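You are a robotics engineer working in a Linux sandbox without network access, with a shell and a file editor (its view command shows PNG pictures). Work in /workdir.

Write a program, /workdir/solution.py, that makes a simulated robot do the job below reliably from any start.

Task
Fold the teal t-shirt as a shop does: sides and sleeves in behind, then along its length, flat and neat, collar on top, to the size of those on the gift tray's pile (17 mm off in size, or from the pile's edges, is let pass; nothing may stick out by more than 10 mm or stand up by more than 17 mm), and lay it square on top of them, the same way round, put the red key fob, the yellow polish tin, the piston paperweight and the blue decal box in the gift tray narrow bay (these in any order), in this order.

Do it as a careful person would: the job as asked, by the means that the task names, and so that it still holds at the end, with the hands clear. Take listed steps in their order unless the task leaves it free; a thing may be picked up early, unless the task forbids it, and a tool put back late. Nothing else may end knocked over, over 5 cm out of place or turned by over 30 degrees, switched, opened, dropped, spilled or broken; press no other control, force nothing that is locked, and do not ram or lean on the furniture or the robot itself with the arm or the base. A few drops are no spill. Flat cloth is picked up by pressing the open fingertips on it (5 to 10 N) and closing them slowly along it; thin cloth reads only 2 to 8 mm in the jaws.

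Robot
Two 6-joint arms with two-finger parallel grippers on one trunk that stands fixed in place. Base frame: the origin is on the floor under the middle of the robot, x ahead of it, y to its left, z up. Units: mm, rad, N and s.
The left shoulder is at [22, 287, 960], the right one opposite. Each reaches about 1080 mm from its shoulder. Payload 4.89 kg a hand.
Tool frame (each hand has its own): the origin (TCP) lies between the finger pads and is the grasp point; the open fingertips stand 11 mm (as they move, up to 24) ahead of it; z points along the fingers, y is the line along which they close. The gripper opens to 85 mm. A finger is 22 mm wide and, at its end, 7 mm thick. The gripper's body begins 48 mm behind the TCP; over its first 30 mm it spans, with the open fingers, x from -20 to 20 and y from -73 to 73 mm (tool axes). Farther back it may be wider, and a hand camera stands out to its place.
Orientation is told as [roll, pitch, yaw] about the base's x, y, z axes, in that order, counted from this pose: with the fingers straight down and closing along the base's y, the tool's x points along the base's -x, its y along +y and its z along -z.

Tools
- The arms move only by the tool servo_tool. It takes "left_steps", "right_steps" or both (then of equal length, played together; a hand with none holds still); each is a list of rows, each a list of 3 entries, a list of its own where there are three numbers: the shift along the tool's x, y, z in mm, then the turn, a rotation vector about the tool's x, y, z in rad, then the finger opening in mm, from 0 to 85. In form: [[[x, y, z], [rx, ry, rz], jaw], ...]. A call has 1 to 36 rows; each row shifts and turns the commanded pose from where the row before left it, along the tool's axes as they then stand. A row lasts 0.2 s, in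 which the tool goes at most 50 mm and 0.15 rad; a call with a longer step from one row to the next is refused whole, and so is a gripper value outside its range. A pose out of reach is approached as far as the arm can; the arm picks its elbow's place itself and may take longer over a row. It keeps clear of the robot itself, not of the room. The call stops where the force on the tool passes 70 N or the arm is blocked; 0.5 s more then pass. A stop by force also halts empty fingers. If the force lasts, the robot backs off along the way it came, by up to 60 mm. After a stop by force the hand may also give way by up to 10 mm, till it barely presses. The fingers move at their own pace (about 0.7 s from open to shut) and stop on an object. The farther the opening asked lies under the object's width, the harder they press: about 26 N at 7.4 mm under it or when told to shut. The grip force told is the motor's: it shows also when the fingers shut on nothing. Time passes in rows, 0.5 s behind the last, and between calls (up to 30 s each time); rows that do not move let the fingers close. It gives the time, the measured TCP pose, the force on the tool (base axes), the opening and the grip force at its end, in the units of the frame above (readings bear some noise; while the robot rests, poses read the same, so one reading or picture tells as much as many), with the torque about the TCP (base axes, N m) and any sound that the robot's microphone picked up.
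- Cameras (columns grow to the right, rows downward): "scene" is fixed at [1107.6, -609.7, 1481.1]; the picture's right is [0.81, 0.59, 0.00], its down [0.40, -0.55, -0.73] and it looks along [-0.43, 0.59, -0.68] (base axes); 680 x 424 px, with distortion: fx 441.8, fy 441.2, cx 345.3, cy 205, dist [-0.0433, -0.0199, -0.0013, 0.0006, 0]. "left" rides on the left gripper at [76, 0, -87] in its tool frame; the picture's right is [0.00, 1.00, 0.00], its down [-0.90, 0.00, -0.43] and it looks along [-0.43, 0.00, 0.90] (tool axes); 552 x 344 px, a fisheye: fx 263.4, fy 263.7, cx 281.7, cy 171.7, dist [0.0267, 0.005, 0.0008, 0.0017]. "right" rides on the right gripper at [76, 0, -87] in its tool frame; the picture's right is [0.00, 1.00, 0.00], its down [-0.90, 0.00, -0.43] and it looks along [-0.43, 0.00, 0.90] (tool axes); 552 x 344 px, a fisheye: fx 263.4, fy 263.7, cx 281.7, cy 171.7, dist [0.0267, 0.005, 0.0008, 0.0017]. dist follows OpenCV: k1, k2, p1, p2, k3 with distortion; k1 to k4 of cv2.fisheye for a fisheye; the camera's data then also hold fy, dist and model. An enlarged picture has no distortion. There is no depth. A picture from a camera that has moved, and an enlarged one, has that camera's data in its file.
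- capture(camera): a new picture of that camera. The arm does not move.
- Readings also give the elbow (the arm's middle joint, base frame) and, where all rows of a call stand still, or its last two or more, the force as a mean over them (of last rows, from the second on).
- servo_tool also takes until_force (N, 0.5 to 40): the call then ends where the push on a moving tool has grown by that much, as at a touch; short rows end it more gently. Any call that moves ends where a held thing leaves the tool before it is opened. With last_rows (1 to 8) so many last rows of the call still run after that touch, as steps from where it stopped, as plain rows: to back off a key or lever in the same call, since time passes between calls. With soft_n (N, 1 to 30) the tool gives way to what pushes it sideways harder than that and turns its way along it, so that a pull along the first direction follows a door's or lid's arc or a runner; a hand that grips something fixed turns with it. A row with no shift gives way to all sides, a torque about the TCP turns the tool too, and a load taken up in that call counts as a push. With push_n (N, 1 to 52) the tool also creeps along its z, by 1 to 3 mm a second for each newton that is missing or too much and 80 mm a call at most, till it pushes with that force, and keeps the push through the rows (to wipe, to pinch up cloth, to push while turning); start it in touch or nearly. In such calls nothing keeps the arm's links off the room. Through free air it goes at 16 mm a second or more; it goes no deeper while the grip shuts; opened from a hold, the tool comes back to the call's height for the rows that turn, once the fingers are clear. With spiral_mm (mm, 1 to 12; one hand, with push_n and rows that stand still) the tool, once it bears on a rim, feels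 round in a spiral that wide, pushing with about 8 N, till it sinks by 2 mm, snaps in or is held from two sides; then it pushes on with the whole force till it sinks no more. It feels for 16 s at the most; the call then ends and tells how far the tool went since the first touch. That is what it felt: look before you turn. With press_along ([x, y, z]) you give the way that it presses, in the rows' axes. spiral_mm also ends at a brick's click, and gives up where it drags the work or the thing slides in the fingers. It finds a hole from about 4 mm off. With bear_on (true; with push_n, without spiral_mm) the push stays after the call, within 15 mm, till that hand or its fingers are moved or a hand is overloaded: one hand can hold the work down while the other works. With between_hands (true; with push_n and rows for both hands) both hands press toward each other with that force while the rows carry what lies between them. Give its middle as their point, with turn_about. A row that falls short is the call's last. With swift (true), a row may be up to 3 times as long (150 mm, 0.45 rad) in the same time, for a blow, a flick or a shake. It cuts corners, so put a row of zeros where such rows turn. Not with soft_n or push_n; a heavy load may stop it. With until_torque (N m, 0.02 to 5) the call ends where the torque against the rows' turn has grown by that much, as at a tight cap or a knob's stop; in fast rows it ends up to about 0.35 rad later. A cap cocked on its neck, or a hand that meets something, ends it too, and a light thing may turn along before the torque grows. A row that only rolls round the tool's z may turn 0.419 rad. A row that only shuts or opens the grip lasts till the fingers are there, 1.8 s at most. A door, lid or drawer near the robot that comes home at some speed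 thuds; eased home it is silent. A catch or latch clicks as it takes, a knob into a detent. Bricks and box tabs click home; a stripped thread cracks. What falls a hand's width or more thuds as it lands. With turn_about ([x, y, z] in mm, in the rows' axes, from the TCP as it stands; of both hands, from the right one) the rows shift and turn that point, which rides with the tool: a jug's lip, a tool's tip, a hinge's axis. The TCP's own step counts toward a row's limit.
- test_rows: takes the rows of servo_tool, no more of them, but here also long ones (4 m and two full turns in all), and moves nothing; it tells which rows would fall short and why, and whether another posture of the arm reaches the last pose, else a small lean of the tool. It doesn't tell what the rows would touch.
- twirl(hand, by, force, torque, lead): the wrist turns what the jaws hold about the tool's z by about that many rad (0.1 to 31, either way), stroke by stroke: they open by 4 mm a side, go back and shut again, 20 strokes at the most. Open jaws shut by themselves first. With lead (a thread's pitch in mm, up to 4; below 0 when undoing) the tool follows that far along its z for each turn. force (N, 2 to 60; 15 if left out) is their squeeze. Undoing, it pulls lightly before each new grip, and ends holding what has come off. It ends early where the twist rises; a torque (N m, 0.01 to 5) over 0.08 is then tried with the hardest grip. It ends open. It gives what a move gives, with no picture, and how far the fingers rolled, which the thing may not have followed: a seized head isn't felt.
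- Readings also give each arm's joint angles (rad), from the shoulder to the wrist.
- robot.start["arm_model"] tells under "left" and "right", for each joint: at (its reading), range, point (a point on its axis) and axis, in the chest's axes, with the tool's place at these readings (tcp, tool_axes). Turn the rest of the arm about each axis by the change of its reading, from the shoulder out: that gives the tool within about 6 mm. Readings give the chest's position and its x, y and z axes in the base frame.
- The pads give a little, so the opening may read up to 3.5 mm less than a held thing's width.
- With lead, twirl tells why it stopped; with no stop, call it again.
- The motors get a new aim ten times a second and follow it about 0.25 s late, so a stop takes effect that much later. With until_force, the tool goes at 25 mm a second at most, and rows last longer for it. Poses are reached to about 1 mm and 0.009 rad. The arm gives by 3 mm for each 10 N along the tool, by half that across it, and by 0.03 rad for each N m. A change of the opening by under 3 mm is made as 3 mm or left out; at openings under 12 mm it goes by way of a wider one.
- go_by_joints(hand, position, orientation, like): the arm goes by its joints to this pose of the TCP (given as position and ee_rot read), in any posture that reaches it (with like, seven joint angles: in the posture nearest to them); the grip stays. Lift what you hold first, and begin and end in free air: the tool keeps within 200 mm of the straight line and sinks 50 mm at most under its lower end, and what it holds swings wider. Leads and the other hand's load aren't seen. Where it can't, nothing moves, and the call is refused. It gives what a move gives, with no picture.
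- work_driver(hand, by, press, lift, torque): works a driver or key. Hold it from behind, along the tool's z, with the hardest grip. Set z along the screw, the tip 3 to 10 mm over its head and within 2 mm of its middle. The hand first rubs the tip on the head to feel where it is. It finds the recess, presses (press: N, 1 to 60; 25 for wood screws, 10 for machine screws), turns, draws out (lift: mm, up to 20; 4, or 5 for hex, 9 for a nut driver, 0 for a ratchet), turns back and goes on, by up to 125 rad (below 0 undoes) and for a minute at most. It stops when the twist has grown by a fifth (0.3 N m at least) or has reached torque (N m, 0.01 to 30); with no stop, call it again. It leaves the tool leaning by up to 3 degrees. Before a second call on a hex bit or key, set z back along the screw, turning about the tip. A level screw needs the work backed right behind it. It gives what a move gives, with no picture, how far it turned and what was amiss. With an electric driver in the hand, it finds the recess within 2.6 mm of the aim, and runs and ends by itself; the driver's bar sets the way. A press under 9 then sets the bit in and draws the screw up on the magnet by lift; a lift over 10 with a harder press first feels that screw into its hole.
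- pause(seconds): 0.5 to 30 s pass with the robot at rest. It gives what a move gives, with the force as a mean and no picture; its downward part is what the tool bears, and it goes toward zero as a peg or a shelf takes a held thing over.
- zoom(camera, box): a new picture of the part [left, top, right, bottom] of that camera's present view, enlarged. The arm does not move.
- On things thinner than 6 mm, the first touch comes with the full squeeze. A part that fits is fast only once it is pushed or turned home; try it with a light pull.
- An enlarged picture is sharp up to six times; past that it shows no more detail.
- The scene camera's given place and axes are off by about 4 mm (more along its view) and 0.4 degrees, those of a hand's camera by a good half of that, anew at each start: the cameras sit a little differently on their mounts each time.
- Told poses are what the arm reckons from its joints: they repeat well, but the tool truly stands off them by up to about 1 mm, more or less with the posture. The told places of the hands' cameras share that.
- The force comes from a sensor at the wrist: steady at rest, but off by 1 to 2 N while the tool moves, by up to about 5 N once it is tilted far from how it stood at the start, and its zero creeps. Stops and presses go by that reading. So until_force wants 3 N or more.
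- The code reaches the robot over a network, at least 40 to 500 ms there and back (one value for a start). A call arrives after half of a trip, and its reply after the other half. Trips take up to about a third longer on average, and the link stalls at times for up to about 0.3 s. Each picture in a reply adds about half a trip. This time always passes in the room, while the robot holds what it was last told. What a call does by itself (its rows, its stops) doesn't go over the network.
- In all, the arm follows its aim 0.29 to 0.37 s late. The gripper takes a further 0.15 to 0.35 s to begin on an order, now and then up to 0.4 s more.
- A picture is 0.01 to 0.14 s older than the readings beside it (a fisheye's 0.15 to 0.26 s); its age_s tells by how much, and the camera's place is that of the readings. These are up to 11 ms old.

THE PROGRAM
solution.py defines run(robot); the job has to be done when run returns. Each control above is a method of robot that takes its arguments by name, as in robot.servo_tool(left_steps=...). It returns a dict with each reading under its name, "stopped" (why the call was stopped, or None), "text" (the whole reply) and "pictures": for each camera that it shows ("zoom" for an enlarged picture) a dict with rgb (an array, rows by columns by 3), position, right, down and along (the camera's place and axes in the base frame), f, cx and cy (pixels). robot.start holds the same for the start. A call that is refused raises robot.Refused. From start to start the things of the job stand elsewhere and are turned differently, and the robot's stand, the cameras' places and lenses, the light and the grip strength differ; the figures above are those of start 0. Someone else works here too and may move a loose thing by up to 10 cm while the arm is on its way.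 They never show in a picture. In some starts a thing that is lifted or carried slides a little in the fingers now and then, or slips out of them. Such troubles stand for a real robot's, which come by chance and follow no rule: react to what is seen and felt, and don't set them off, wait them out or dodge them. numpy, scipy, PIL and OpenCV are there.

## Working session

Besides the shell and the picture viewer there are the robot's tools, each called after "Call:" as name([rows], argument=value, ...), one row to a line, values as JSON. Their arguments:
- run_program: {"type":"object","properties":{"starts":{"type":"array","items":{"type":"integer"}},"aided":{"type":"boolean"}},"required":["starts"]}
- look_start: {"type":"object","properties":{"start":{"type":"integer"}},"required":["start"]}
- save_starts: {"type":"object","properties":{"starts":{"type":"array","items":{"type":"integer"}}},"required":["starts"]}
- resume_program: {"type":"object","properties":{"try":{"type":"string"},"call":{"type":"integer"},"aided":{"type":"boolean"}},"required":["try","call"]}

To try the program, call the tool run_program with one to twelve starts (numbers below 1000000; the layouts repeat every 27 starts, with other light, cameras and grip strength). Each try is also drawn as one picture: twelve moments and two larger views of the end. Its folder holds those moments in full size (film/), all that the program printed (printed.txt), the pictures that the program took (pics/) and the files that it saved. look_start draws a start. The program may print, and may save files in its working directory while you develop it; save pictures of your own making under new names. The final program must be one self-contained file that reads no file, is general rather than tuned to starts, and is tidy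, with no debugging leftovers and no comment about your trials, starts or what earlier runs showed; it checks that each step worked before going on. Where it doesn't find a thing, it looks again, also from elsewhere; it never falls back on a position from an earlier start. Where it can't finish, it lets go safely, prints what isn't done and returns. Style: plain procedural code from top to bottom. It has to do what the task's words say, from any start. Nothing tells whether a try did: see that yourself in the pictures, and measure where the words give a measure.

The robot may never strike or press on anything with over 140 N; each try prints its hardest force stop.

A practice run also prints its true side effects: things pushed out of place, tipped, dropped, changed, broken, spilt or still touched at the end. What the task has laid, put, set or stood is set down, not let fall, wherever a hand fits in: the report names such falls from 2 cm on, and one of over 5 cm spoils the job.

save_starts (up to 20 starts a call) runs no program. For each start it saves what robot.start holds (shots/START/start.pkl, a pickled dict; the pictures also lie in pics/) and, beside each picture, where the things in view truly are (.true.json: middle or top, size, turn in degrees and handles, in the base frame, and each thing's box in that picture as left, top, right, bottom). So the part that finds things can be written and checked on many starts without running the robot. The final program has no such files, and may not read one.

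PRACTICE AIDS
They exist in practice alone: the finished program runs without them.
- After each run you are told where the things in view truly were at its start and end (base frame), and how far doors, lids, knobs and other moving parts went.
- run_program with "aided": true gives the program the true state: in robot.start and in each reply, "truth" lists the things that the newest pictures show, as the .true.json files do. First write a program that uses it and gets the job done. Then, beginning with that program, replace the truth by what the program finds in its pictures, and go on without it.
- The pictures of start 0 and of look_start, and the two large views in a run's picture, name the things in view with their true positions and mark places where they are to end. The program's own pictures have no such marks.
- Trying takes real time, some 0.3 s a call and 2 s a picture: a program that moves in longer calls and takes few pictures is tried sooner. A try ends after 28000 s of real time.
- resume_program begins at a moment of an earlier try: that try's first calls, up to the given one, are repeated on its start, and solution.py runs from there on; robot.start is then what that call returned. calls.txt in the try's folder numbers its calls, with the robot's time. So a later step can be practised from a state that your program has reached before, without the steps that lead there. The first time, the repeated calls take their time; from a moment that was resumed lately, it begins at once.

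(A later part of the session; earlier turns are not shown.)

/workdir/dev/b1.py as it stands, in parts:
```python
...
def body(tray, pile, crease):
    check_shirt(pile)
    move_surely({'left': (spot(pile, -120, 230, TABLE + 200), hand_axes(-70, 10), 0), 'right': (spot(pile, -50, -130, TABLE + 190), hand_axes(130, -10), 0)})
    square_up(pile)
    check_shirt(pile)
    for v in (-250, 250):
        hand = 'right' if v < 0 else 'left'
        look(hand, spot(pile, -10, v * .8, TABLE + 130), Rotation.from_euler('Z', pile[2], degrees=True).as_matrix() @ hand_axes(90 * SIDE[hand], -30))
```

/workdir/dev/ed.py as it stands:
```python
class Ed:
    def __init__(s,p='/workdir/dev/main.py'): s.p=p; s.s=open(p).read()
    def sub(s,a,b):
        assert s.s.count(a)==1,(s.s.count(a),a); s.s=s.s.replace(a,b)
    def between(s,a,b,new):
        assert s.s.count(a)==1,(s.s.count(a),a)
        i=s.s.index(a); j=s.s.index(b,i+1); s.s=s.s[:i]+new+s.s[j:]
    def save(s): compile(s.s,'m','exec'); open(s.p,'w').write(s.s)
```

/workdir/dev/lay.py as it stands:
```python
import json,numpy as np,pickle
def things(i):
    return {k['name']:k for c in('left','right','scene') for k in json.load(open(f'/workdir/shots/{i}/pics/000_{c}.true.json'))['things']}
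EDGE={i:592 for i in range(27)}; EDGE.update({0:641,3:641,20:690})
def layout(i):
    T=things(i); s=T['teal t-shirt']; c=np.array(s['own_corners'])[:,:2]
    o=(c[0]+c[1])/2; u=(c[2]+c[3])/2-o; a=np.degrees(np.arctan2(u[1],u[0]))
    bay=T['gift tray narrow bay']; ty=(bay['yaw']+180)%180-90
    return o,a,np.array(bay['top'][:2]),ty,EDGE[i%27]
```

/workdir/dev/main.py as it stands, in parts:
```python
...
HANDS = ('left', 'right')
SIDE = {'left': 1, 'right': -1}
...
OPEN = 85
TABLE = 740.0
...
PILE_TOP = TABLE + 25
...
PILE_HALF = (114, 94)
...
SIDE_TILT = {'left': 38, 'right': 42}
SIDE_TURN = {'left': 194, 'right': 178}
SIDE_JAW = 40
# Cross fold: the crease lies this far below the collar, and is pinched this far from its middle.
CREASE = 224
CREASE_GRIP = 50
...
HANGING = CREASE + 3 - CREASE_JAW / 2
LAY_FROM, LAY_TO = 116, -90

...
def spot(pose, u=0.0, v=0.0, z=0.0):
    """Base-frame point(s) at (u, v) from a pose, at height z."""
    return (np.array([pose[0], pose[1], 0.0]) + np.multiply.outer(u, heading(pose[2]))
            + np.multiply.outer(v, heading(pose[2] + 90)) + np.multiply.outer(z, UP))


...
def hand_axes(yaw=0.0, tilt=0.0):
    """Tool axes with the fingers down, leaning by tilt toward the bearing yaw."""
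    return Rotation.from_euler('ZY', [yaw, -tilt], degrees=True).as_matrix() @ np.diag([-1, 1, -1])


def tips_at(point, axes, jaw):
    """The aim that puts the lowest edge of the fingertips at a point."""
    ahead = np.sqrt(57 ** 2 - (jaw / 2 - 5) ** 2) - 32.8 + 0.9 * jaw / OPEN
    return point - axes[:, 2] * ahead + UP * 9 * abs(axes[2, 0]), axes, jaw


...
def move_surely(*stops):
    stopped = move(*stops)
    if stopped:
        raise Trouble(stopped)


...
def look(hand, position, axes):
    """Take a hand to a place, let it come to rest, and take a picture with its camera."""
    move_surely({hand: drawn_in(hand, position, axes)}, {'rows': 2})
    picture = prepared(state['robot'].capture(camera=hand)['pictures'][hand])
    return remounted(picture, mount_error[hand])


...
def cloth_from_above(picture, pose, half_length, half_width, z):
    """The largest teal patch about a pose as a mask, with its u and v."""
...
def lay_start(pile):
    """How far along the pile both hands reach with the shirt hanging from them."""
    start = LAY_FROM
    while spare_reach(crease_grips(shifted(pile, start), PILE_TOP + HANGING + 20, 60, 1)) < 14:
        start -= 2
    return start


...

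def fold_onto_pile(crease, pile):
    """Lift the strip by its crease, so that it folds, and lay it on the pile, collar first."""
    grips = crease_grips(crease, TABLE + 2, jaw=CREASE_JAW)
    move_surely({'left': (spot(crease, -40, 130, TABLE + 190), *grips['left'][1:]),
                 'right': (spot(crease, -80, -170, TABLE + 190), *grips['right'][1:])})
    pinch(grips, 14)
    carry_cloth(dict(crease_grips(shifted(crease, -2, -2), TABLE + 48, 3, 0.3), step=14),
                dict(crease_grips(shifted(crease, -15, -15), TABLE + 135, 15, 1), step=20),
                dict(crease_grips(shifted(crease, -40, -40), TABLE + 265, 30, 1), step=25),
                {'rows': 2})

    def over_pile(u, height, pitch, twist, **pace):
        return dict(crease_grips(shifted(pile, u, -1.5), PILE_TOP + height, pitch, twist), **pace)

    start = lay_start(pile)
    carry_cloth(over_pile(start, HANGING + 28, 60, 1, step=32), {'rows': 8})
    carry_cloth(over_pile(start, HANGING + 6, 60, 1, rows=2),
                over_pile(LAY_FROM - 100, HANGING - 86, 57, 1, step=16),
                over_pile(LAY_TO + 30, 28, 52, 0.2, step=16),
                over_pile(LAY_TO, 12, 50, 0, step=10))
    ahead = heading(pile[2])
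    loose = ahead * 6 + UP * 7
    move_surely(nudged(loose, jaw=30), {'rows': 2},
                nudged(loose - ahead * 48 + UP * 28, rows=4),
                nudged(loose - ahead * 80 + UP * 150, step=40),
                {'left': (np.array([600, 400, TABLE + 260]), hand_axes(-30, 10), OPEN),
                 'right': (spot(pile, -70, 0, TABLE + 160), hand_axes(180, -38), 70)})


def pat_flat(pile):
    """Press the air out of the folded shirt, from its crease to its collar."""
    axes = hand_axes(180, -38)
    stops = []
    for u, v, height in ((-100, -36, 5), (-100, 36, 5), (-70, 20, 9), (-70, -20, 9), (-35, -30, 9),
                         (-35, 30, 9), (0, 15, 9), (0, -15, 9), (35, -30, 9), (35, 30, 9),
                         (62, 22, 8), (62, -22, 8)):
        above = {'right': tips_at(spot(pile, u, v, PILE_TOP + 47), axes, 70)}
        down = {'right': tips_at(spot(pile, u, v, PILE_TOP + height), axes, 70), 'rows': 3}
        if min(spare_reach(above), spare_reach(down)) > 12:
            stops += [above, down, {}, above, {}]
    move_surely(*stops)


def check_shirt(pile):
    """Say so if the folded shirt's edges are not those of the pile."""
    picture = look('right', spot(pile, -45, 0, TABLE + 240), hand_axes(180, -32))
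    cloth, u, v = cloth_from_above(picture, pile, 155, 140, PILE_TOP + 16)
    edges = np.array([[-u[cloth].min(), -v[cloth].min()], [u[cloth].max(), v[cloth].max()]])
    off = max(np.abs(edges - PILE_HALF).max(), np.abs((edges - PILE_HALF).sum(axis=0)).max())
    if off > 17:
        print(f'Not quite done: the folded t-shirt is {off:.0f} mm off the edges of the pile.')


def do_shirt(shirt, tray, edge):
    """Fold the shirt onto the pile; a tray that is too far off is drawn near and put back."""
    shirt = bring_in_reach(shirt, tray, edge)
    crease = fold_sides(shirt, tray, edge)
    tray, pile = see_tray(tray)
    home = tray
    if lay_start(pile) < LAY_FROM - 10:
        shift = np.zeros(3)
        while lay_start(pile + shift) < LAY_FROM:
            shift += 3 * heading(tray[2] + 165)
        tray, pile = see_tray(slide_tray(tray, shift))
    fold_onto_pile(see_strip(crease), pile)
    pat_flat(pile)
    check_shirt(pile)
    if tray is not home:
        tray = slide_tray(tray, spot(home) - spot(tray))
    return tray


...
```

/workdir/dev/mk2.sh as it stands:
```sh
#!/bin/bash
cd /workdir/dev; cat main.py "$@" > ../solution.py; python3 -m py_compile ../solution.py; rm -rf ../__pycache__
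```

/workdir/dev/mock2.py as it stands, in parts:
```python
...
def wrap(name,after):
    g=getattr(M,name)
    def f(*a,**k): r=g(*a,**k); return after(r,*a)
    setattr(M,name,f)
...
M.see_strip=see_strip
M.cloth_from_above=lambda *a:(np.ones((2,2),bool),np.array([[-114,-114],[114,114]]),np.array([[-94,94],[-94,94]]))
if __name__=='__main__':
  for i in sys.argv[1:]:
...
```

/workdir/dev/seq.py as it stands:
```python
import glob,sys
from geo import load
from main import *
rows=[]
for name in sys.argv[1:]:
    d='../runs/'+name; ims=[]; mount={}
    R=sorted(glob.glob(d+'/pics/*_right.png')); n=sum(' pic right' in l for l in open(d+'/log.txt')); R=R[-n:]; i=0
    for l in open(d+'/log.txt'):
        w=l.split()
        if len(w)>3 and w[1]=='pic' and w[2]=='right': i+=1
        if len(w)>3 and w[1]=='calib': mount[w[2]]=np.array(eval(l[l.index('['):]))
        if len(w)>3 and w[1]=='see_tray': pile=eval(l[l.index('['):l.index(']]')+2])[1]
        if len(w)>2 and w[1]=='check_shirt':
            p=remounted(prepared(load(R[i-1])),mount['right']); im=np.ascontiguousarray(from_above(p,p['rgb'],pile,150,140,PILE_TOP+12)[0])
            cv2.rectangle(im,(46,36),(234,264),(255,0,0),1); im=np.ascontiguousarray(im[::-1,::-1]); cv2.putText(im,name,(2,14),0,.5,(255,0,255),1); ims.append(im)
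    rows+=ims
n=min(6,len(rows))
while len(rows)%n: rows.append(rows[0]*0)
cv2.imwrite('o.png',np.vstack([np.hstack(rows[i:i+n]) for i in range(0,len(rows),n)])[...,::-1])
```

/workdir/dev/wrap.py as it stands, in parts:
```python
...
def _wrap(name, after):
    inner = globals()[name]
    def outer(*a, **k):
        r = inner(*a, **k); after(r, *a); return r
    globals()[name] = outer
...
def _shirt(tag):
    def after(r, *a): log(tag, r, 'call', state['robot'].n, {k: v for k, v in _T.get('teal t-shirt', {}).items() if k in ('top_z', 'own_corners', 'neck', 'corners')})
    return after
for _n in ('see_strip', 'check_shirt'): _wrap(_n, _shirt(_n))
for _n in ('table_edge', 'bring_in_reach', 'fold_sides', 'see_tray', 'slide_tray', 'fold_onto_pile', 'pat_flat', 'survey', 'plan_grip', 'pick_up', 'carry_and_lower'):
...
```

Call:
resume_program(try="019_start74", call=59, aided=true)

```text
start 74: the program ran to its end; ended at 191 s after 9 calls; force stops 0; side effects: none; picture: runs/025_start74/film.png
truly, at the start (base frame, mm): teal t-shirt middle [963.0, 442.0, 742.0], its own corners (two of the hem, then the upper outer ends) [[740.0, 620.0, 742.0], [723.0, 288.0, 742.0], [1064.0, 184.0, 743.0], [1090.0, 688.0, 743.0]], the middle of its top edge [1165.0, 432.0, 742.0], 100% lying open; red key fob middle [949.0, -274.0, 748.0], turned -138.0 degrees; gift tray narrow bay top [795.0, -64.0, 744.0], turned -84.0 degrees; yellow polish tin middle [837.0, -273.0, 751.0], turned -144.0 degrees; piston paperweight middle [747.0, -363.0, 759.0], turned 17.0 degrees; blue decal box middle [889.0, -363.0, 750.0], turned -3.0 degrees
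truly, at the end (base frame, mm): teal t-shirt middle [943.0, -41.0, 776.0], its own corners (two of the hem, then the upper outer ends) [[1043.0, -18.0, 772.0], [1034.0, -61.0, 772.0], [985.0, 18.0, 779.0], [985.0, -72.0, 774.0]], the middle of its top edge [1057.0, -22.0, 767.0], 28% lying open; red key fob middle [949.0, -274.0, 748.0], turned -138.0 degrees; gift tray narrow bay top [757.0, -59.0, 744.0], turned -84.0 degrees; yellow polish tin middle [837.0, -273.0, 751.0], turned -144.0 degrees; piston paperweight middle [747.0, -363.0, 759.0], turned 17.0 degrees; blue decal box middle [889.0, -363.0, 750.0], turned -3.0 degrees; folded teal t-shirt middle [954.0, -37.0, 754.0], turned -85.0 degrees; gift tray middle [912.0, -43.0, 751.0], turned -84.0 degrees
```

```bash
cd /workdir/dev; grep -hE "cloth|check|STOP|reach" ../runs/024_start45/log.txt ../runs/025_start74/log.txt | cut -c1-150; python3 seq.py 023_start38 024_start45 025_start74
```

```text
145 cloth u -121 103 v -109 92 widths 173 176 183 186 193 198 200 201
145 check_shirt None call 2 {'corners': [[800.0, -186.0, 775.0], [1000.0, -201.0, 774.0], [994.0, 1.0, 789.0], [803.0, -9.0, 783.0]], 'top_z': 795.0, 
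149 reach [126, 123, 107, 123, 93, 78] [94, 94, 36, 94, 94, 36]
167 cloth u -121 104 v -99 89 widths 173 176 183 186 185 189 189 189
167 check_shirt None call 8 {'corners': [[801.0, -186.0, 775.0], [1004.0, -188.0, 781.0], [994.0, 1.0, 788.0], [803.0, -9.0, 783.0]], 'top_z': 795.0, 
168 cloth u -120 109 v -102 93 widths 171 174 178 186 193 195 196 185
168 check_shirt None call 2 {'corners': [[855.0, -139.0, 772.0], [1059.0, -117.0, 776.0], [1029.0, 67.0, 771.0], [841.0, 39.0, 768.0]], 'top_z': 791.0
172 reach [114, 111, 95, 111, 80, 65] [94, 94, 36, 94, 94, 36]
189 cloth u -119 110 v -99 90 widths 172 173 178 185 188 189 189 179
189 check_shirt None call 8 {'corners': [[855.0, -139.0, 772.0], [1059.0, -116.0, 778.0], [1034.0, 58.0, 778.0], [841.0, 39.0, 768.0]], 'top_z': 793.0
```

View /workdir/dev/o.png

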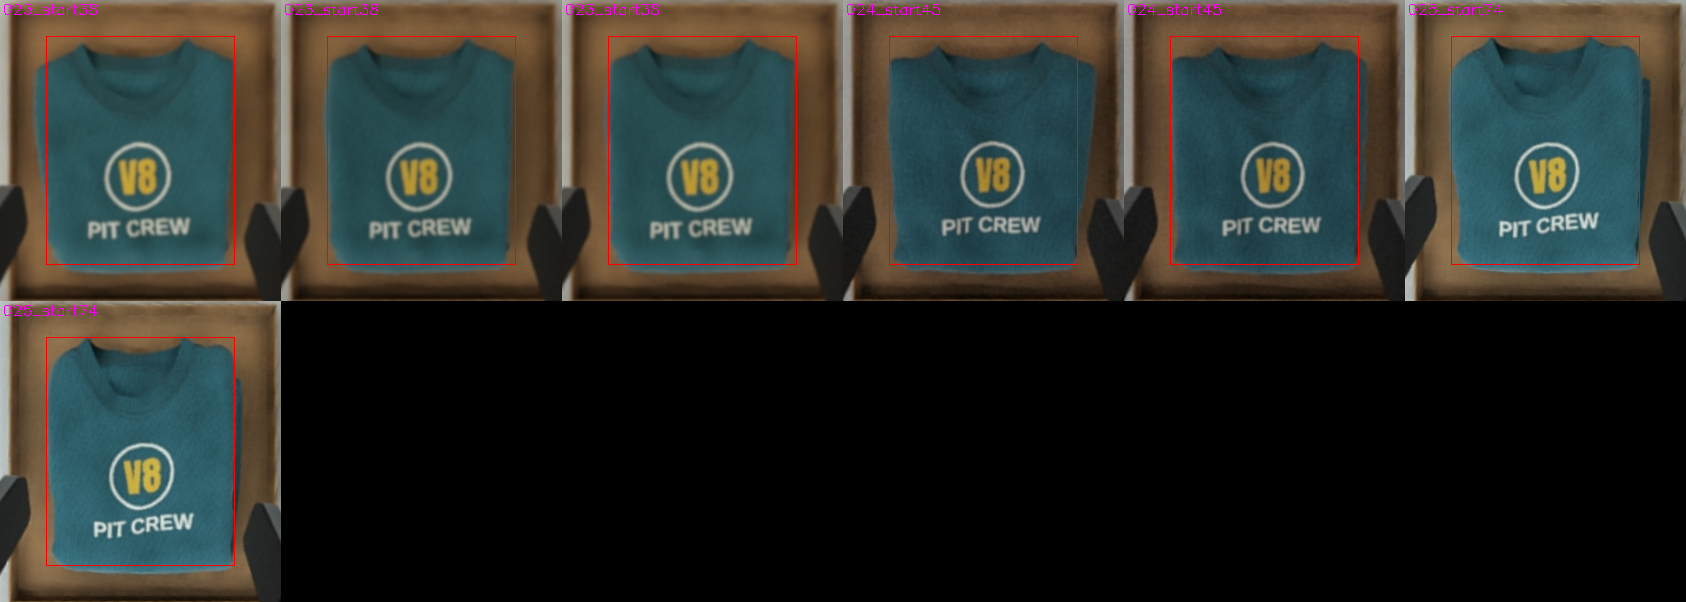

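```bash
cd /workdir/dev; cat > /tmp/e.py <<'E'
from ed import Ed
e=Ed()
e.sub("CREASE = 224","CREASE = 231")
e.sub("LAY_FROM, LAY_TO = 116, -90","LAY_FROM, LAY_TO = 120, -92")
e.sub("if lay_start(pile) < LAY_FROM - 10:","if lay_start(pile) < LAY_FROM - 6:")
e.sub("SIDE_TURN = {'left': 194, 'right': 178}","SIDE_TURN = {'left': 194, 'right': 179}")
e.sub("""                {'left': (np.array([600, 400, TABLE + 260]), hand_axes(-30, 10), OPEN),
                 'right': (spot(pile, -70, 0, TABLE + 160), hand_axes(180, -38), 70)})
""","""                {'left': left_aside(),
                 'right': (spot(pile, -70, 0, TABLE + 160), hand_axes(168, -38), 70)})
""")
e.sub("def fold_onto_pile(crease, pile):","""def left_aside():
    return np.array([600, 400, TABLE + 260]), hand_axes(-30, 10), OPEN


def fold_onto_pile(crease, pile):""")
e.sub("    axes = hand_axes(180, -38)\n","    axes = hand_axes(168, -38)\n")
e.between("def check_shirt(pile):","def do_shirt(",'''def see_folded(pile):
    """The (u, v) on the pile of every point that the folded shirt covers."""
    picture = look('right', spot(pile, -45, -10, TABLE + 240), hand_axes(168, -32))
    cloth, u, v = cloth_from_above(picture, pile, 155, 140, PILE_TOP + 16)
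    return u[cloth], v[cloth]


def push_sides_in(pile, edges):
    """Push both sides of the folded shirt in, twice as far as they stand out: they spring back."""
    forward = Rotation.from_euler('ZY', [pile[2], -45], degrees=True).as_matrix()

    def beside(u, halves, height, step):
        return dict({hand: tips_at(spot(pile, u, (half + 11) * SIDE[hand], PILE_TOP + height),
                                   forward @ hand_axes(-90 * SIDE[hand], 6), 0)
                     for hand, half in zip(HANDS, halves)}, step=step)

    apart = (PILE_HALF[1] + 20,) * 2
    stops = [{'left': (spot(pile, -120, 230, TABLE + 200), hand_axes(-70, 10), 0),
              'right': (spot(pile, -50, -130, TABLE + 190), hand_axes(130, -10), 0)},
             beside(min(edges), apart, 90, 48)]
    for u, halves in edges.items():
        inward = np.clip(2 * (PILE_HALF[1] - 3) - halves, 72, PILE_HALF[1] - 3)
        stops += [beside(u, apart, 7, 25), beside(u, inward, 7, 8), {}, beside(u, apart, 7, 16)]
    move_surely(*stops, beside(20, apart, 120, 48), {'left': left_aside()})


def square_up(pile):
    """Bring the folded shirt's sides flush with the pile, and say so if it still does not fit."""
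    u, v = see_folded(pile)
    for _ in range(3):
        edges = {at: np.array([np.max(SIDE[hand] * v[np.abs(u - at) < 20], initial=0)
                               for hand in HANDS]) for at in (-60, -25, 10, 45, 80)}
        edges = {at: halves for at, halves in edges.items() if halves.max() > PILE_HALF[1] - 2}
        if np.abs(v).max() <= PILE_HALF[1] + 2 or not edges:
            break
        push_sides_in(pile, edges)
        u, v = see_folded(pile)
    beyond = np.array([[-u.min(), -v.min()], [u.max(), v.max()]]) - PILE_HALF
    off = max(np.abs(beyond).max(), np.abs(beyond.sum(axis=0)).max())
    if off > 17:
        print(f'Not quite done: the folded t-shirt is {off:.0f} mm off the edges of the pile.')


''')
e.sub("    check_shirt(pile)\n","    square_up(pile)\n")
e.save()
w=Ed('/workdir/dev/wrap.py')
w.sub("for _n in ('see_strip', 'check_shirt'): _wrap(_n, _shirt(_n))","_wrap('see_strip', _shirt('see_strip')); _wrap('see_folded', lambda r, *a: _shirt('check_shirt')(None))")
w.save()
m=Ed('/workdir/dev/mock2.py')
m.between("M.cloth_from_above=","if __name__","""U,V=np.meshgrid(np.arange(-114,115),np.arange(-108,109),indexing='ij')
M.cloth_from_above=lambda *a:(np.ones(U.shape,bool),U,V)
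""")
m.save()
E
PYTHONPATH=. python3 /tmp/e.py; awk 'length>100{print FILENAME": "FNR}' main.py; python3 mock2.py $(seq 0 26) | sed "s/, ('pis'.*//; s/\[('pis.*//" | cut -c1-260
```

```text
Not quite done: the folded t-shirt is 28 mm off the edges of the pile.
0 t 294 calls 101 [] [('slide', [-17.0, 6.0]), ('itemgap', 55, 'edge', 24), ('slide', [17.0, -6.0]), ('itemgap', 51, 'edge', 41)
Not quite done: the folded t-shirt is 28 mm off the edges of the pile.
1 t 270 calls 92 [] 
Not quite done: the folded t-shirt is 28 mm off the edges of the pile.
2 t 292 calls 101 [] [('slide', [-29.0, 9.0]), ('itemgap', 49, 'edge', 68), ('slide', [29.0, -9.0]), ('itemgap', 41, 'edge', 97)
Not quite done: the folded t-shirt is 28 mm off the edges of the pile.
3 t 294 calls 101 [] [('slide', [-83.0, 27.0]), ('itemgap', 69, 'edge', 29), ('slide', [83.0, -27.0]), ('itemgap', 46, 'edge', 112)
Not quite done: the folded t-shirt is 28 mm off the edges of the pile.
4 t 291 calls 101 [] [('slide', [-31.0, 11.0]), ('itemgap', 82, 'edge', 82), ('slide', [31.0, -11.0]), ('itemgap', 74, 'edge', 113)
Not quite done: the folded t-shirt is 28 mm off the edges of the pile.
5 t 273 calls 92 [] 
Not quite done: the folded t-shirt is 28 mm off the edges of the pile.
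6 t 285 calls 100 [] [('slide', [-26.0, 7.0]), ('itemgap', 55, 'edge', 98), ('slide', [26.0, -7.0]), ('itemgap', 53, 'edge', 124)
Not quite done: the folded t-shirt is 28 mm off the edges of the pile.
7 t 271 calls 92 [] 
Not quite done: the folded t-shirt is 28 mm off the edges of the pile.
8 t 274 calls 92 [] 
Not quite done: the folded t-shirt is 28 mm off the edges of the pile.
9 t 291 calls 101 [] [('slide', [-17.0, 5.0]), ('itemgap', 51, 'edge', 96), ('slide', [17.0, -5.0]), ('itemgap', 47, 'edge', 113)
Not quite done: the folded t-shirt is 28 mm off the edges of the pile.
10 t 295 calls 101 [] [('slide', [-26.0, 7.0]), ('itemgap', 42, 'edge', 58), ('slide', [26.0, -7.0]), ('itemgap', 35, 'edge', 84)
Not quite done: the folded t-shirt is 28 mm off the edges of the pile.
11 t 271 calls 92 [] 
Not quite done: the folded t-shirt is 28 mm off the edges of the pile.
12 t 272 calls 92 [] 
Not quite done: the folded t-shirt is 28 mm off the edges of the pile.
13 t 296 calls 101 [] [('slide', [-78.0, 31.0]), ('itemgap', 17, 'edge', 36), ('slide', [78.0, -31.0]), ('itemgap', 32, 'edge', 113)
Not quite done: the folded t-shirt is 28 mm off the edges of the pile.
14 t 273 calls 92 [] 
Not quite done: the folded t-shirt is 28 mm off the edges of the pile.
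15 t 293 calls 101 [] [('slide', [-11.0, 4.0]), ('itemgap', 70, 'edge', 76), ('slide', [11.0, -4.0]), ('itemgap', 67, 'edge', 87)
Not quite done: the folded t-shirt is 28 mm off the edges of the pile.
16 t 271 calls 92 [] 
Not quite done: the folded t-shirt is 28 mm off the edges of the pile.
17 t 289 calls 101 [] [('slide', [-32.0, 9.0]), ('itemgap', 32, 'edge', 105), ('slide', [32.0, -9.0]), ('itemgap', 24, 'edge', 137)
Not quite done: the folded t-shirt is 28 mm off the edges of the pile.
18 t 272 calls 92 [] 
Not quite done: the folded t-shirt is 28 mm off the edges of the pile.
19 t 272 calls 92 [] 
Not quite done: the folded t-shirt is 28 mm off the edges of the pile.
20 t 294 calls 101 [] [('slide', [-41.0, 7.0]), ('itemgap', 57, 'edge', 2), ('slide', [41.0, -7.0]), ('itemgap', 46, 'edge', 44)
Not quite done: the folded t-shirt is 28 mm off the edges of the pile.
21 t 273 calls 92 [] 
Not quite done: the folded t-shirt is 28 mm off the edges of the pile.
22 t 290 calls 101 [] [('slide', [-22.0, 9.0]), ('itemgap', 68, 'edge', 64), ('slide', [22.0, -9.0]), ('itemgap', 62, 'edge', 86)
Not quite done: the folded t-shirt is 28 mm off the edges of the pile.
23 t 272 calls 92 [] 
Not quite done: the folded t-shirt is 28 mm off the edges of the pile.
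24 t 273 calls 92 [] 
Not quite done: the folded t-shirt is 28 mm off the edges of the pile.
25 t 274 calls 92 [] 
Not quite done: the folded t-shirt is 28 mm off the edges of the pile.
26 t 269 calls 92 [] 
```

```bash
cd /workdir/dev; cat > /tmp/e.py <<'E'
from ed import Ed
e=Ed()
e.sub("    apart = (PILE_HALF[1] + 20,) * 2\n","    apart = np.max(list(edges.values()), axis=0) + 14\n")
e.save()
E
PYTHONPATH=. python3 /tmp/e.py; python3 mock2.py 13 20 | cut -c1-100; ./mk2.sh wrap.py; cp main.py main_026.py
```

```text
Not quite done: the folded t-shirt is 28 mm off the edges of the pile.
13 t 301 calls 101 [] [('slide', [-78.0, 31.0]), ('itemgap', 17, 'edge', 36), ('slide', [78.0, -31.0
Not quite done: the folded t-shirt is 28 mm off the edges of the pile.
20 t 298 calls 101 [] [('slide', [-41.0, 7.0]), ('itemgap', 57, 'edge', 2), ('slide', [41.0, -7.0]),
```

Call:
run_program(starts=[46,49,51,52,53,324,30,40,101,33,35,72], aided=true)

```text
start 46: the program ran to its end; ended at 263 s after 113 calls; force stops 0; side effects: none; picture: runs/026_start46/film.png
truly, at the start (base frame, mm): teal t-shirt middle [875.0, 394.0, 742.0], its own corners (two of the hem, then the upper outer ends) [[653.0, 573.0, 742.0], [635.0, 240.0, 742.0], [975.0, 135.0, 743.0], [1004.0, 639.0, 743.0]], the middle of its top edge [1078.0, 382.0, 742.0], 100% lying open; red key fob middle [943.0, -342.0, 748.0], turned -95.0 degrees; gift tray narrow bay top [670.0, -82.0, 744.0], turned -90.0 degrees; yellow polish tin middle [709.0, -299.0, 751.0], turned 123.0 degrees; piston paperweight middle [649.0, -409.0, 759.0], turned -141.0 degrees; blue decal box middle [846.0, -392.0, 750.0], turned 134.0 degrees; gift tray middle [826.0, -82.0, 751.0], turned -90.0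 degrees; folded teal t-shirt middle [868.0, -81.0, 754.0], turned -91.0 degrees
truly, at the end (base frame, mm): teal t-shirt middle [855.0, -81.0, 777.0], its own corners (two of the hem, then the upper outer ends) [[937.0, -86.0, 775.0], [928.0, -109.0, 776.0], [895.0, -15.0, 781.0], [899.0, -108.0, 773.0]], the middle of its top edge [973.0, -77.0, 766.0], 28% lying open; red key fob middle [671.0, -168.0, 752.0], turned 179.0 degrees; gift tray narrow bay top [670.0, -81.0, 744.0], turned -90.0 degrees; yellow polish tin middle [672.0, -41.0, 755.0], turned 165.0 degrees; piston paperweight middle [675.0, 25.0, 763.0], turned -141.0 degrees; blue decal box middle [669.0, -103.0, 754.0], turned 90.0 degrees

start 49: the program ran to its end; ended at 279 s after 123 calls; force stops 0; side effects: none; picture: runs/026_start49/film.png
truly, at the start (base frame, mm): teal t-shirt middle [881.0, 408.0, 742.0], its own corners (two of the hem, then the upper outer ends) [[646.0, 571.0, 742.0], [651.0, 238.0, 742.0], [999.0, 157.0, 742.0], [991.0, 662.0, 743.0]], the middle of its top edge [1083.0, 411.0, 742.0], 100% lying open; red key fob middle [769.0, -286.0, 748.0], turned -58.0 degrees; gift tray narrow bay top [742.0, -48.0, 744.0], turned -97.0 degrees; yellow polish tin middle [675.0, -295.0, 751.0], turned 142.0 degrees; piston paperweight middle [669.0, -377.0, 759.0], turned 24.0 degrees; blue decal box middle [834.0, -358.0, 750.0], turned 99.0 degrees; gift tray middle [896.0, -68.0, 751.0], turned -97.0 degrees
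truly, at the end (base frame, mm): teal t-shirt middle [926.0, -70.0, 777.0], its own corners (two of the hem, then the upper outer ends) [[1019.0, -71.0, 771.0], [997.0, -118.0, 774.0], [985.0, -26.0, 784.0], [972.0, -108.0, 772.0]], the middle of its top edge [1043.0, -74.0, 766.0], 28% lying open; red key fob middle [732.0, -132.0, 752.0], turned -8.0 degrees; gift tray narrow bay top [743.0, -47.0, 744.0], turned -97.0 degrees; yellow polish tin middle [748.0, -11.0, 755.0], turned 135.0 degrees; piston paperweight middle [760.0, 55.0, 763.0], turned 12.0 degrees; blue decal box middle [741.0, -72.0, 754.0], turned 82.0 degrees

start 51: the program ran to its end; ended at 315 s after 122 calls; force stops 0; side effects: none; picture: runs/026_start51/film.png
truly, at the start (base frame, mm): teal t-shirt middle [874.0, 437.0, 742.0], its own corners (two of the hem, then the upper outer ends) [[619.0, 564.0, 742.0], [672.0, 235.0, 742.0], [1028.0, 207.0, 743.0], [946.0, 705.0, 743.0]], the middle of its top edge [1074.0, 470.0, 742.0], 100% lying open; red key fob middle [873.0, -290.0, 748.0], turned 59.0 degrees; gift tray narrow bay top [674.0, -37.0, 744.0], turned -93.0 degrees; yellow polish tin middle [746.0, -271.0, 751.0], turned -61.0 degrees; piston paperweight middle [643.0, -357.0, 759.0], turned -24.0 degrees; blue decal box middle [815.0, -372.0, 750.0], turned 86.0 degrees; gift tray middle [829.0, -47.0, 751.0], turned -93.0 degrees; folded teal t-shirt middle [872.0, -48.0, 754.0], turned -94.0 degrees
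truly, at the end (base frame, mm): teal t-shirt middle [857.0, -47.0, 776.0], its own corners (two of the hem, then the upper outer ends) [[940.0, -30.0, 775.0], [949.0, -90.0, 771.0], [926.0, -18.0, 779.0], [915.0, -59.0, 770.0]], the middle of its top edge [972.0, -59.0, 766.0], 29% lying open; red key fob middle [669.0, -122.0, 752.0], turned -3.0 degrees; gift tray narrow bay top [674.0, -37.0, 744.0], turned -93.0 degrees; yellow polish tin middle [676.0, -1.0, 755.0], turned -64.0 degrees; piston paperweight middle [682.0, 67.0, 763.0], turned -28.0 degrees; blue decal box middle [674.0, -62.0, 754.0], turned 87.0 degrees

start 52: the program ran to its end; ended at 254 s after 114 calls; force stops 0; side effects: none; picture: runs/026_start52/film.png
truly, at the start (base frame, mm): teal t-shirt middle [839.0, 391.0, 742.0], its own corners (two of the hem, then the upper outer ends) [[604.0, 552.0, 742.0], [611.0, 219.0, 742.0], [959.0, 142.0, 743.0], [948.0, 646.0, 743.0]], the middle of its top edge [1042.0, 396.0, 742.0], 100% lying open; red key fob middle [898.0, -251.0, 748.0], turned -114.0 degrees; gift tray narrow bay top [748.0, -32.0, 744.0], turned -92.0 degrees; yellow polish tin middle [673.0, -267.0, 751.0], turned 46.0 degrees; piston paperweight middle [718.0, -360.0, 759.0], turned -176.0 degrees; blue decal box middle [800.0, -338.0, 750.0], turned 30.0 degrees; gift tray middle [903.0, -38.0, 751.0], turned -92.0 degrees; folded teal t-shirt middle [946.0, -38.0, 754.0], turned -93.0 degrees
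truly, at the end (base frame, mm): teal t-shirt middle [930.0, -39.0, 777.0], its own corners (two of the hem, then the upper outer ends) [[1020.0, -31.0, 775.0], [1021.0, -61.0, 774.0], [967.0, 8.0, 777.0], [988.0, -37.0, 773.0]], the middle of its top edge [1043.0, -54.0, 766.0], 26% lying open; red key fob middle [743.0, -121.0, 752.0], turned 178.0 degrees; gift tray narrow bay top [748.0, -32.0, 744.0], turned -92.0 degrees; yellow polish tin middle [749.0, 7.0, 755.0], turned 44.0 degrees; piston paperweight middle [753.0, 73.0, 763.0], turned -179.0 degrees; blue decal box middle [747.0, -54.0, 754.0], turned 88.0 degrees

start 53: the program ran to its end; ended at 442 s after 189 calls; force stops 0; side effects: none; picture: runs/026_start53/film.png
truly, at the start (base frame, mm): teal t-shirt middle [900.0, 409.0, 742.0], its own corners (two of the hem, then the upper outer ends) [[635.0, 514.0, 742.0], [716.0, 191.0, 742.0], [1073.0, 192.0, 743.0], [950.0, 681.0, 743.0]], the middle of its top edge [1097.0, 458.0, 742.0], 100% lying open; red key fob middle [762.0, -237.0, 748.0], turned -84.0 degrees; gift tray narrow bay top [674.0, -48.0, 744.0], turned -90.0 degrees; yellow polish tin middle [677.0, -283.0, 751.0], turned -7.0 degrees; piston paperweight middle [790.0, -343.0, 759.0], turned 147.0 degrees; blue decal box middle [683.0, -367.0, 750.0], turned 90.0 degrees
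truly, at the end (base frame, mm): teal t-shirt middle [863.0, -47.0, 777.0], its own corners (two of the hem, then the upper outer ends) [[945.0, -47.0, 771.0], [931.0, -64.0, 774.0], [911.0, 10.0, 789.0], [901.0, -67.0, 779.0]], the middle of its top edge [979.0, -52.0, 766.0], 28% lying open; red key fob middle [696.0, -216.0, 748.0], turned -88.0 degrees; gift tray narrow bay top [674.0, -48.0, 744.0], turned -90.0 degrees; yellow polish tin middle [677.0, -35.0, 755.0], turned -10.0 degrees; piston paperweight middle [678.0, 56.0, 763.0], turned 147.0 degrees; blue decal box middle [674.0, -96.0, 754.0], turned 89.0 degrees
Not done: red key fob (not to be found, or not to be got into the bay).

start 324: the program ran to its end; ended at 318 s after 137 calls; force stops 0; side effects: none; picture: runs/026_start324/film.png
truly, at the start (base frame, mm): teal t-shirt middle [913.0, 400.0, 742.0], its own corners (two of the hem, then the upper outer ends) [[700.0, 589.0, 742.0], [666.0, 258.0, 742.0], [1002.0, 137.0, 743.0], [1053.0, 639.0, 743.0]], the middle of its top edge [1115.0, 379.0, 742.0], 100% lying open; red key fob middle [891.0, -275.0, 748.0], turned -64.0 degrees; gift tray narrow bay top [743.0, -38.0, 744.0], turned -96.0 degrees; yellow polish tin middle [774.0, -271.0, 751.0], turned 122.0 degrees; piston paperweight middle [677.0, -259.0, 759.0], turned 171.0 degrees; blue decal box middle [814.0, -374.0, 750.0], turned -17.0 degrees
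truly, at the end (base frame, mm): teal t-shirt middle [928.0, -56.0, 776.0], its own corners (two of the hem, then the upper outer ends) [[1006.0, -65.0, 771.0], [995.0, -75.0, 774.0], [982.0, -13.0, 783.0], [999.0, -71.0, 776.0]], the middle of its top edge [1039.0, -82.0, 766.0], 28% lying open; red key fob middle [735.0, -117.0, 752.0], turned -6.0 degrees; gift tray narrow bay top [743.0, -38.0, 744.0], turned -96.0 degrees; yellow polish tin middle [749.0, 4.0, 755.0], turned 119.0 degrees; piston paperweight middle [756.0, 67.0, 763.0], turned 164.0 degrees; blue decal box middle [742.0, -57.0, 754.0], turned -96.0 degrees

start 30: the program ran to its end; ended at 319 s after 128 calls; force stops 0; side effects: none; picture: runs/026_start30/film.png
truly, at the start (base frame, mm): teal t-shirt middle [962.0, 338.0, 742.0], its own corners (two of the hem, then the upper outer ends) [[751.0, 530.0, 742.0], [713.0, 199.0, 742.0], [1047.0, 75.0, 743.0], [1105.0, 576.0, 743.0]], the middle of its top edge [1164.0, 315.0, 742.0], 100% lying open; red key fob middle [901.0, -319.0, 748.0], turned 127.0 degrees; gift tray narrow bay top [807.0, -96.0, 744.0], turned -93.0 degrees; yellow polish tin middle [705.0, -327.0, 751.0], turned 15.0 degrees; piston paperweight middle [757.0, -420.0, 759.0], turned -101.0 degrees; blue decal box middle [911.0, -430.0, 750.0], turned -126.0 degrees
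truly, at the end (base frame, mm): teal t-shirt middle [998.0, -104.0, 775.0], its own corners (two of the hem, then the upper outer ends) [[1083.0, -90.0, 774.0], [1080.0, -121.0, 772.0], [1047.0, -60.0, 778.0], [1067.0, -114.0, 771.0]], the middle of its top edge [1113.0, -120.0, 766.0], 29% lying open; red key fob middle [808.0, -191.0, 752.0], turned 177.0 degrees; gift tray narrow bay top [810.0, -97.0, 744.0], turned -93.0 degrees; yellow polish tin middle [813.0, -60.0, 755.0], turned 12.0 degrees; piston paperweight middle [819.0, 9.0, 763.0], turned -104.0 degrees; blue decal box middle [809.0, -121.0, 754.0], turned -93.0 degrees

start 40: the program ran to its end; ended at 276 s after 114 calls; force stops 0; side effects: none; picture: runs/026_start40/film.png
truly, at the start (base frame, mm): teal t-shirt middle [884.0, 294.0, 742.0], its own corners (two of the hem, then the upper outer ends) [[680.0, 493.0, 742.0], [630.0, 164.0, 742.0], [960.0, 27.0, 743.0], [1035.0, 526.0, 743.0]], the middle of its top edge [1085.0, 264.0, 742.0], 100% lying open; red key fob middle [654.0, -385.0, 748.0], turned -13.0 degrees; gift tray narrow bay top [769.0, -139.0, 744.0], turned -97.0 degrees; yellow polish tin middle [645.0, -287.0, 751.0], turned 166.0 degrees; piston paperweight middle [677.0, -513.0, 759.0], turned 1.0 degrees; blue decal box middle [920.0, -424.0, 750.0], turned -70.0 degrees
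truly, at the end (base frame, mm): teal t-shirt middle [959.0, -162.0, 777.0], its own corners (two of the hem, then the upper outer ends) [[1033.0, -161.0, 770.0], [1028.0, -192.0, 777.0], [1014.0, -108.0, 787.0], [990.0, -173.0, 772.0]], the middle of its top edge [1078.0, -171.0, 766.0], 27% lying open; red key fob middle [762.0, -226.0, 752.0], turned -7.0 degrees; gift tray narrow bay top [771.0, -139.0, 744.0], turned -97.0 degrees; yellow polish tin middle [774.0, -108.0, 755.0], turned 160.0 degrees; piston paperweight middle [783.0, -38.0, 763.0], turned -6.0 degrees; blue decal box middle [769.0, -169.0, 754.0], turned -97.0 degrees

start 101: the program ran to its end; ended at 269 s after 114 calls; force stops 0; side effects: none; picture: runs/026_start101/film.png
truly, at the start (base frame, mm): teal t-shirt middle [962.0, 443.0, 742.0], its own corners (two of the hem, then the upper outer ends) [[739.0, 621.0, 742.0], [722.0, 288.0, 742.0], [1064.0, 185.0, 743.0], [1089.0, 689.0, 743.0]], the middle of its top edge [1165.0, 432.0, 742.0], 100% lying open; red key fob middle [950.0, -273.0, 748.0], turned -138.0 degrees; gift tray narrow bay top [795.0, -64.0, 744.0], turned -84.0 degrees; yellow polish tin middle [837.0, -273.0, 751.0], turned -144.0 degrees; piston paperweight middle [747.0, -362.0, 759.0], turned 17.0 degrees; blue decal box middle [889.0, -363.0, 750.0], turned -3.0 degrees
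truly, at the end (base frame, mm): teal t-shirt middle [980.0, -42.0, 776.0], its own corners (two of the hem, then the upper outer ends) [[1071.0, -23.0, 772.0], [1070.0, -51.0, 773.0], [1016.0, 23.0, 786.0], [1032.0, -66.0, 773.0]], the middle of its top edge [1093.0, -20.0, 766.0], 28% lying open; red key fob middle [810.0, -157.0, 752.0], turned -174.0 degrees; gift tray narrow bay top [798.0, -64.0, 744.0], turned -84.0 degrees; yellow polish tin middle [794.0, -30.0, 755.0], turned -138.0 degrees; piston paperweight middle [787.0, 38.0, 763.0], turned 23.0 degrees; blue decal box middle [802.0, -91.0, 754.0], turned -83.0 degrees

start 33: the program ran to its end; ended at 286 s after 126 calls; force stops 0; side effects: none; picture: runs/026_start33/film.png
truly, at the start (base frame, mm): teal t-shirt middle [877.0, 521.0, 742.0], its own corners (two of the hem, then the upper outer ends) [[643.0, 685.0, 742.0], [646.0, 352.0, 742.0], [993.0, 269.0, 743.0], [989.0, 774.0, 743.0]], the middle of its top edge [1079.0, 522.0, 742.0], 100% lying open; red key fob middle [926.0, -183.0, 748.0], turned 99.0 degrees; gift tray narrow bay top [763.0, 61.0, 744.0], turned -90.0 degrees; yellow polish tin middle [649.0, -153.0, 751.0], turned 140.0 degrees; piston paperweight middle [735.0, -177.0, 759.0], turned -135.0 degrees; blue decal box middle [853.0, -312.0, 750.0], turned -103.0 degrees
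truly, at the end (base frame, mm): teal t-shirt middle [947.0, 60.0, 777.0], its own corners (two of the hem, then the upper outer ends) [[1032.0, 71.0, 776.0], [1024.0, 31.0, 778.0], [990.0, 112.0, 785.0], [1023.0, 52.0, 776.0]], the middle of its top edge [1058.0, 50.0, 766.0], 28% lying open; red key fob middle [761.0, -28.0, 752.0], turned 180.0 degrees; gift tray narrow bay top [762.0, 60.0, 744.0], turned -90.0 degrees; yellow polish tin middle [762.0, 99.0, 755.0], turned 140.0 degrees; piston paperweight middle [765.0, 165.0, 763.0], turned -139.0 degrees; blue decal box middle [762.0, 37.0, 754.0], turned -90.0 degrees

start 35: the program ran to its end; ended at 244 s after 104 calls; force stops 0; side effects: none; picture: runs/026_start35/film.png
truly, at the start (base frame, mm): teal t-shirt middle [889.0, 436.0, 742.0], its own corners (two of the hem, then the upper outer ends) [[675.0, 626.0, 742.0], [641.0, 295.0, 742.0], [976.0, 173.0, 743.0], [1029.0, 675.0, 743.0]], the middle of its top edge [1090.0, 415.0, 742.0], 100% lying open; red key fob middle [817.0, -199.0, 748.0], turned 2.0 degrees; gift tray narrow bay top [691.0, -1.0, 744.0], turned -90.0 degrees; yellow polish tin middle [691.0, -217.0, 751.0], turned -83.0 degrees; piston paperweight middle [715.0, -303.0, 759.0], turned -123.0 degrees; blue decal box middle [852.0, -286.0, 750.0], turned -167.0 degrees
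truly, at the end (base frame, mm): teal t-shirt middle [875.0, -1.0, 777.0], its own corners (two of the hem, then the upper outer ends) [[963.0, 10.0, 773.0], [964.0, -36.0, 769.0], [917.0, 45.0, 778.0], [909.0, -44.0, 773.0]], the middle of its top edge [993.0, -5.0, 766.0], 27% lying open; red key fob middle [690.0, -80.0, 752.0], turned -1.0 degrees; gift tray narrow bay top [691.0, -1.0, 744.0], turned -90.0 degrees; yellow polish tin middle [690.0, 43.0, 755.0], turned -83.0 degrees; piston paperweight middle [696.0, 106.0, 763.0], turned -124.0 degrees; blue decal box middle [693.0, -19.0, 754.0], turned -90.0 degrees

start 72: the program ran to its end; ended at 265 s after 108 calls; force stops 0; side effects: none; picture: runs/026_start72/film.png
truly, at the start (base frame, mm): teal t-shirt middle [857.0, 367.0, 742.0], its own corners (two of the hem, then the upper outer ends) [[628.0, 537.0, 742.0], [623.0, 204.0, 742.0], [968.0, 113.0, 743.0], [975.0, 618.0, 743.0]], the middle of its top edge [1060.0, 364.0, 742.0], 100% lying open; red key fob middle [948.0, -339.0, 748.0], turned -95.0 degrees; gift tray narrow bay top [712.0, -104.0, 744.0], turned -87.0 degrees; yellow polish tin middle [746.0, -321.0, 751.0], turned 7.0 degrees; piston paperweight middle [688.0, -397.0, 759.0], turned 9.0 degrees; blue decal box middle [869.0, -437.0, 750.0], turned -157.0 degrees; gift tray middle [867.0, -96.0, 751.0], turned -87.0 degrees
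truly, at the end (base frame, mm): teal t-shirt middle [896.0, -99.0, 777.0], its own corners (two of the hem, then the upper outer ends) [[980.0, -77.0, 774.0], [974.0, -121.0, 777.0], [943.0, -41.0, 782.0], [942.0, -117.0, 773.0]], the middle of its top edge [1012.0, -92.0, 766.0], 28% lying open; red key fob middle [717.0, -200.0, 752.0], turned -177.0 degrees; gift tray narrow bay top [712.0, -104.0, 744.0], turned -87.0 degrees; yellow polish tin middle [709.0, -71.0, 755.0], turned 14.0 degrees; piston paperweight middle [708.0, -1.0, 763.0], turned 12.0 degrees; blue decal box middle [713.0, -133.0, 754.0], turned -87.0 degrees
```

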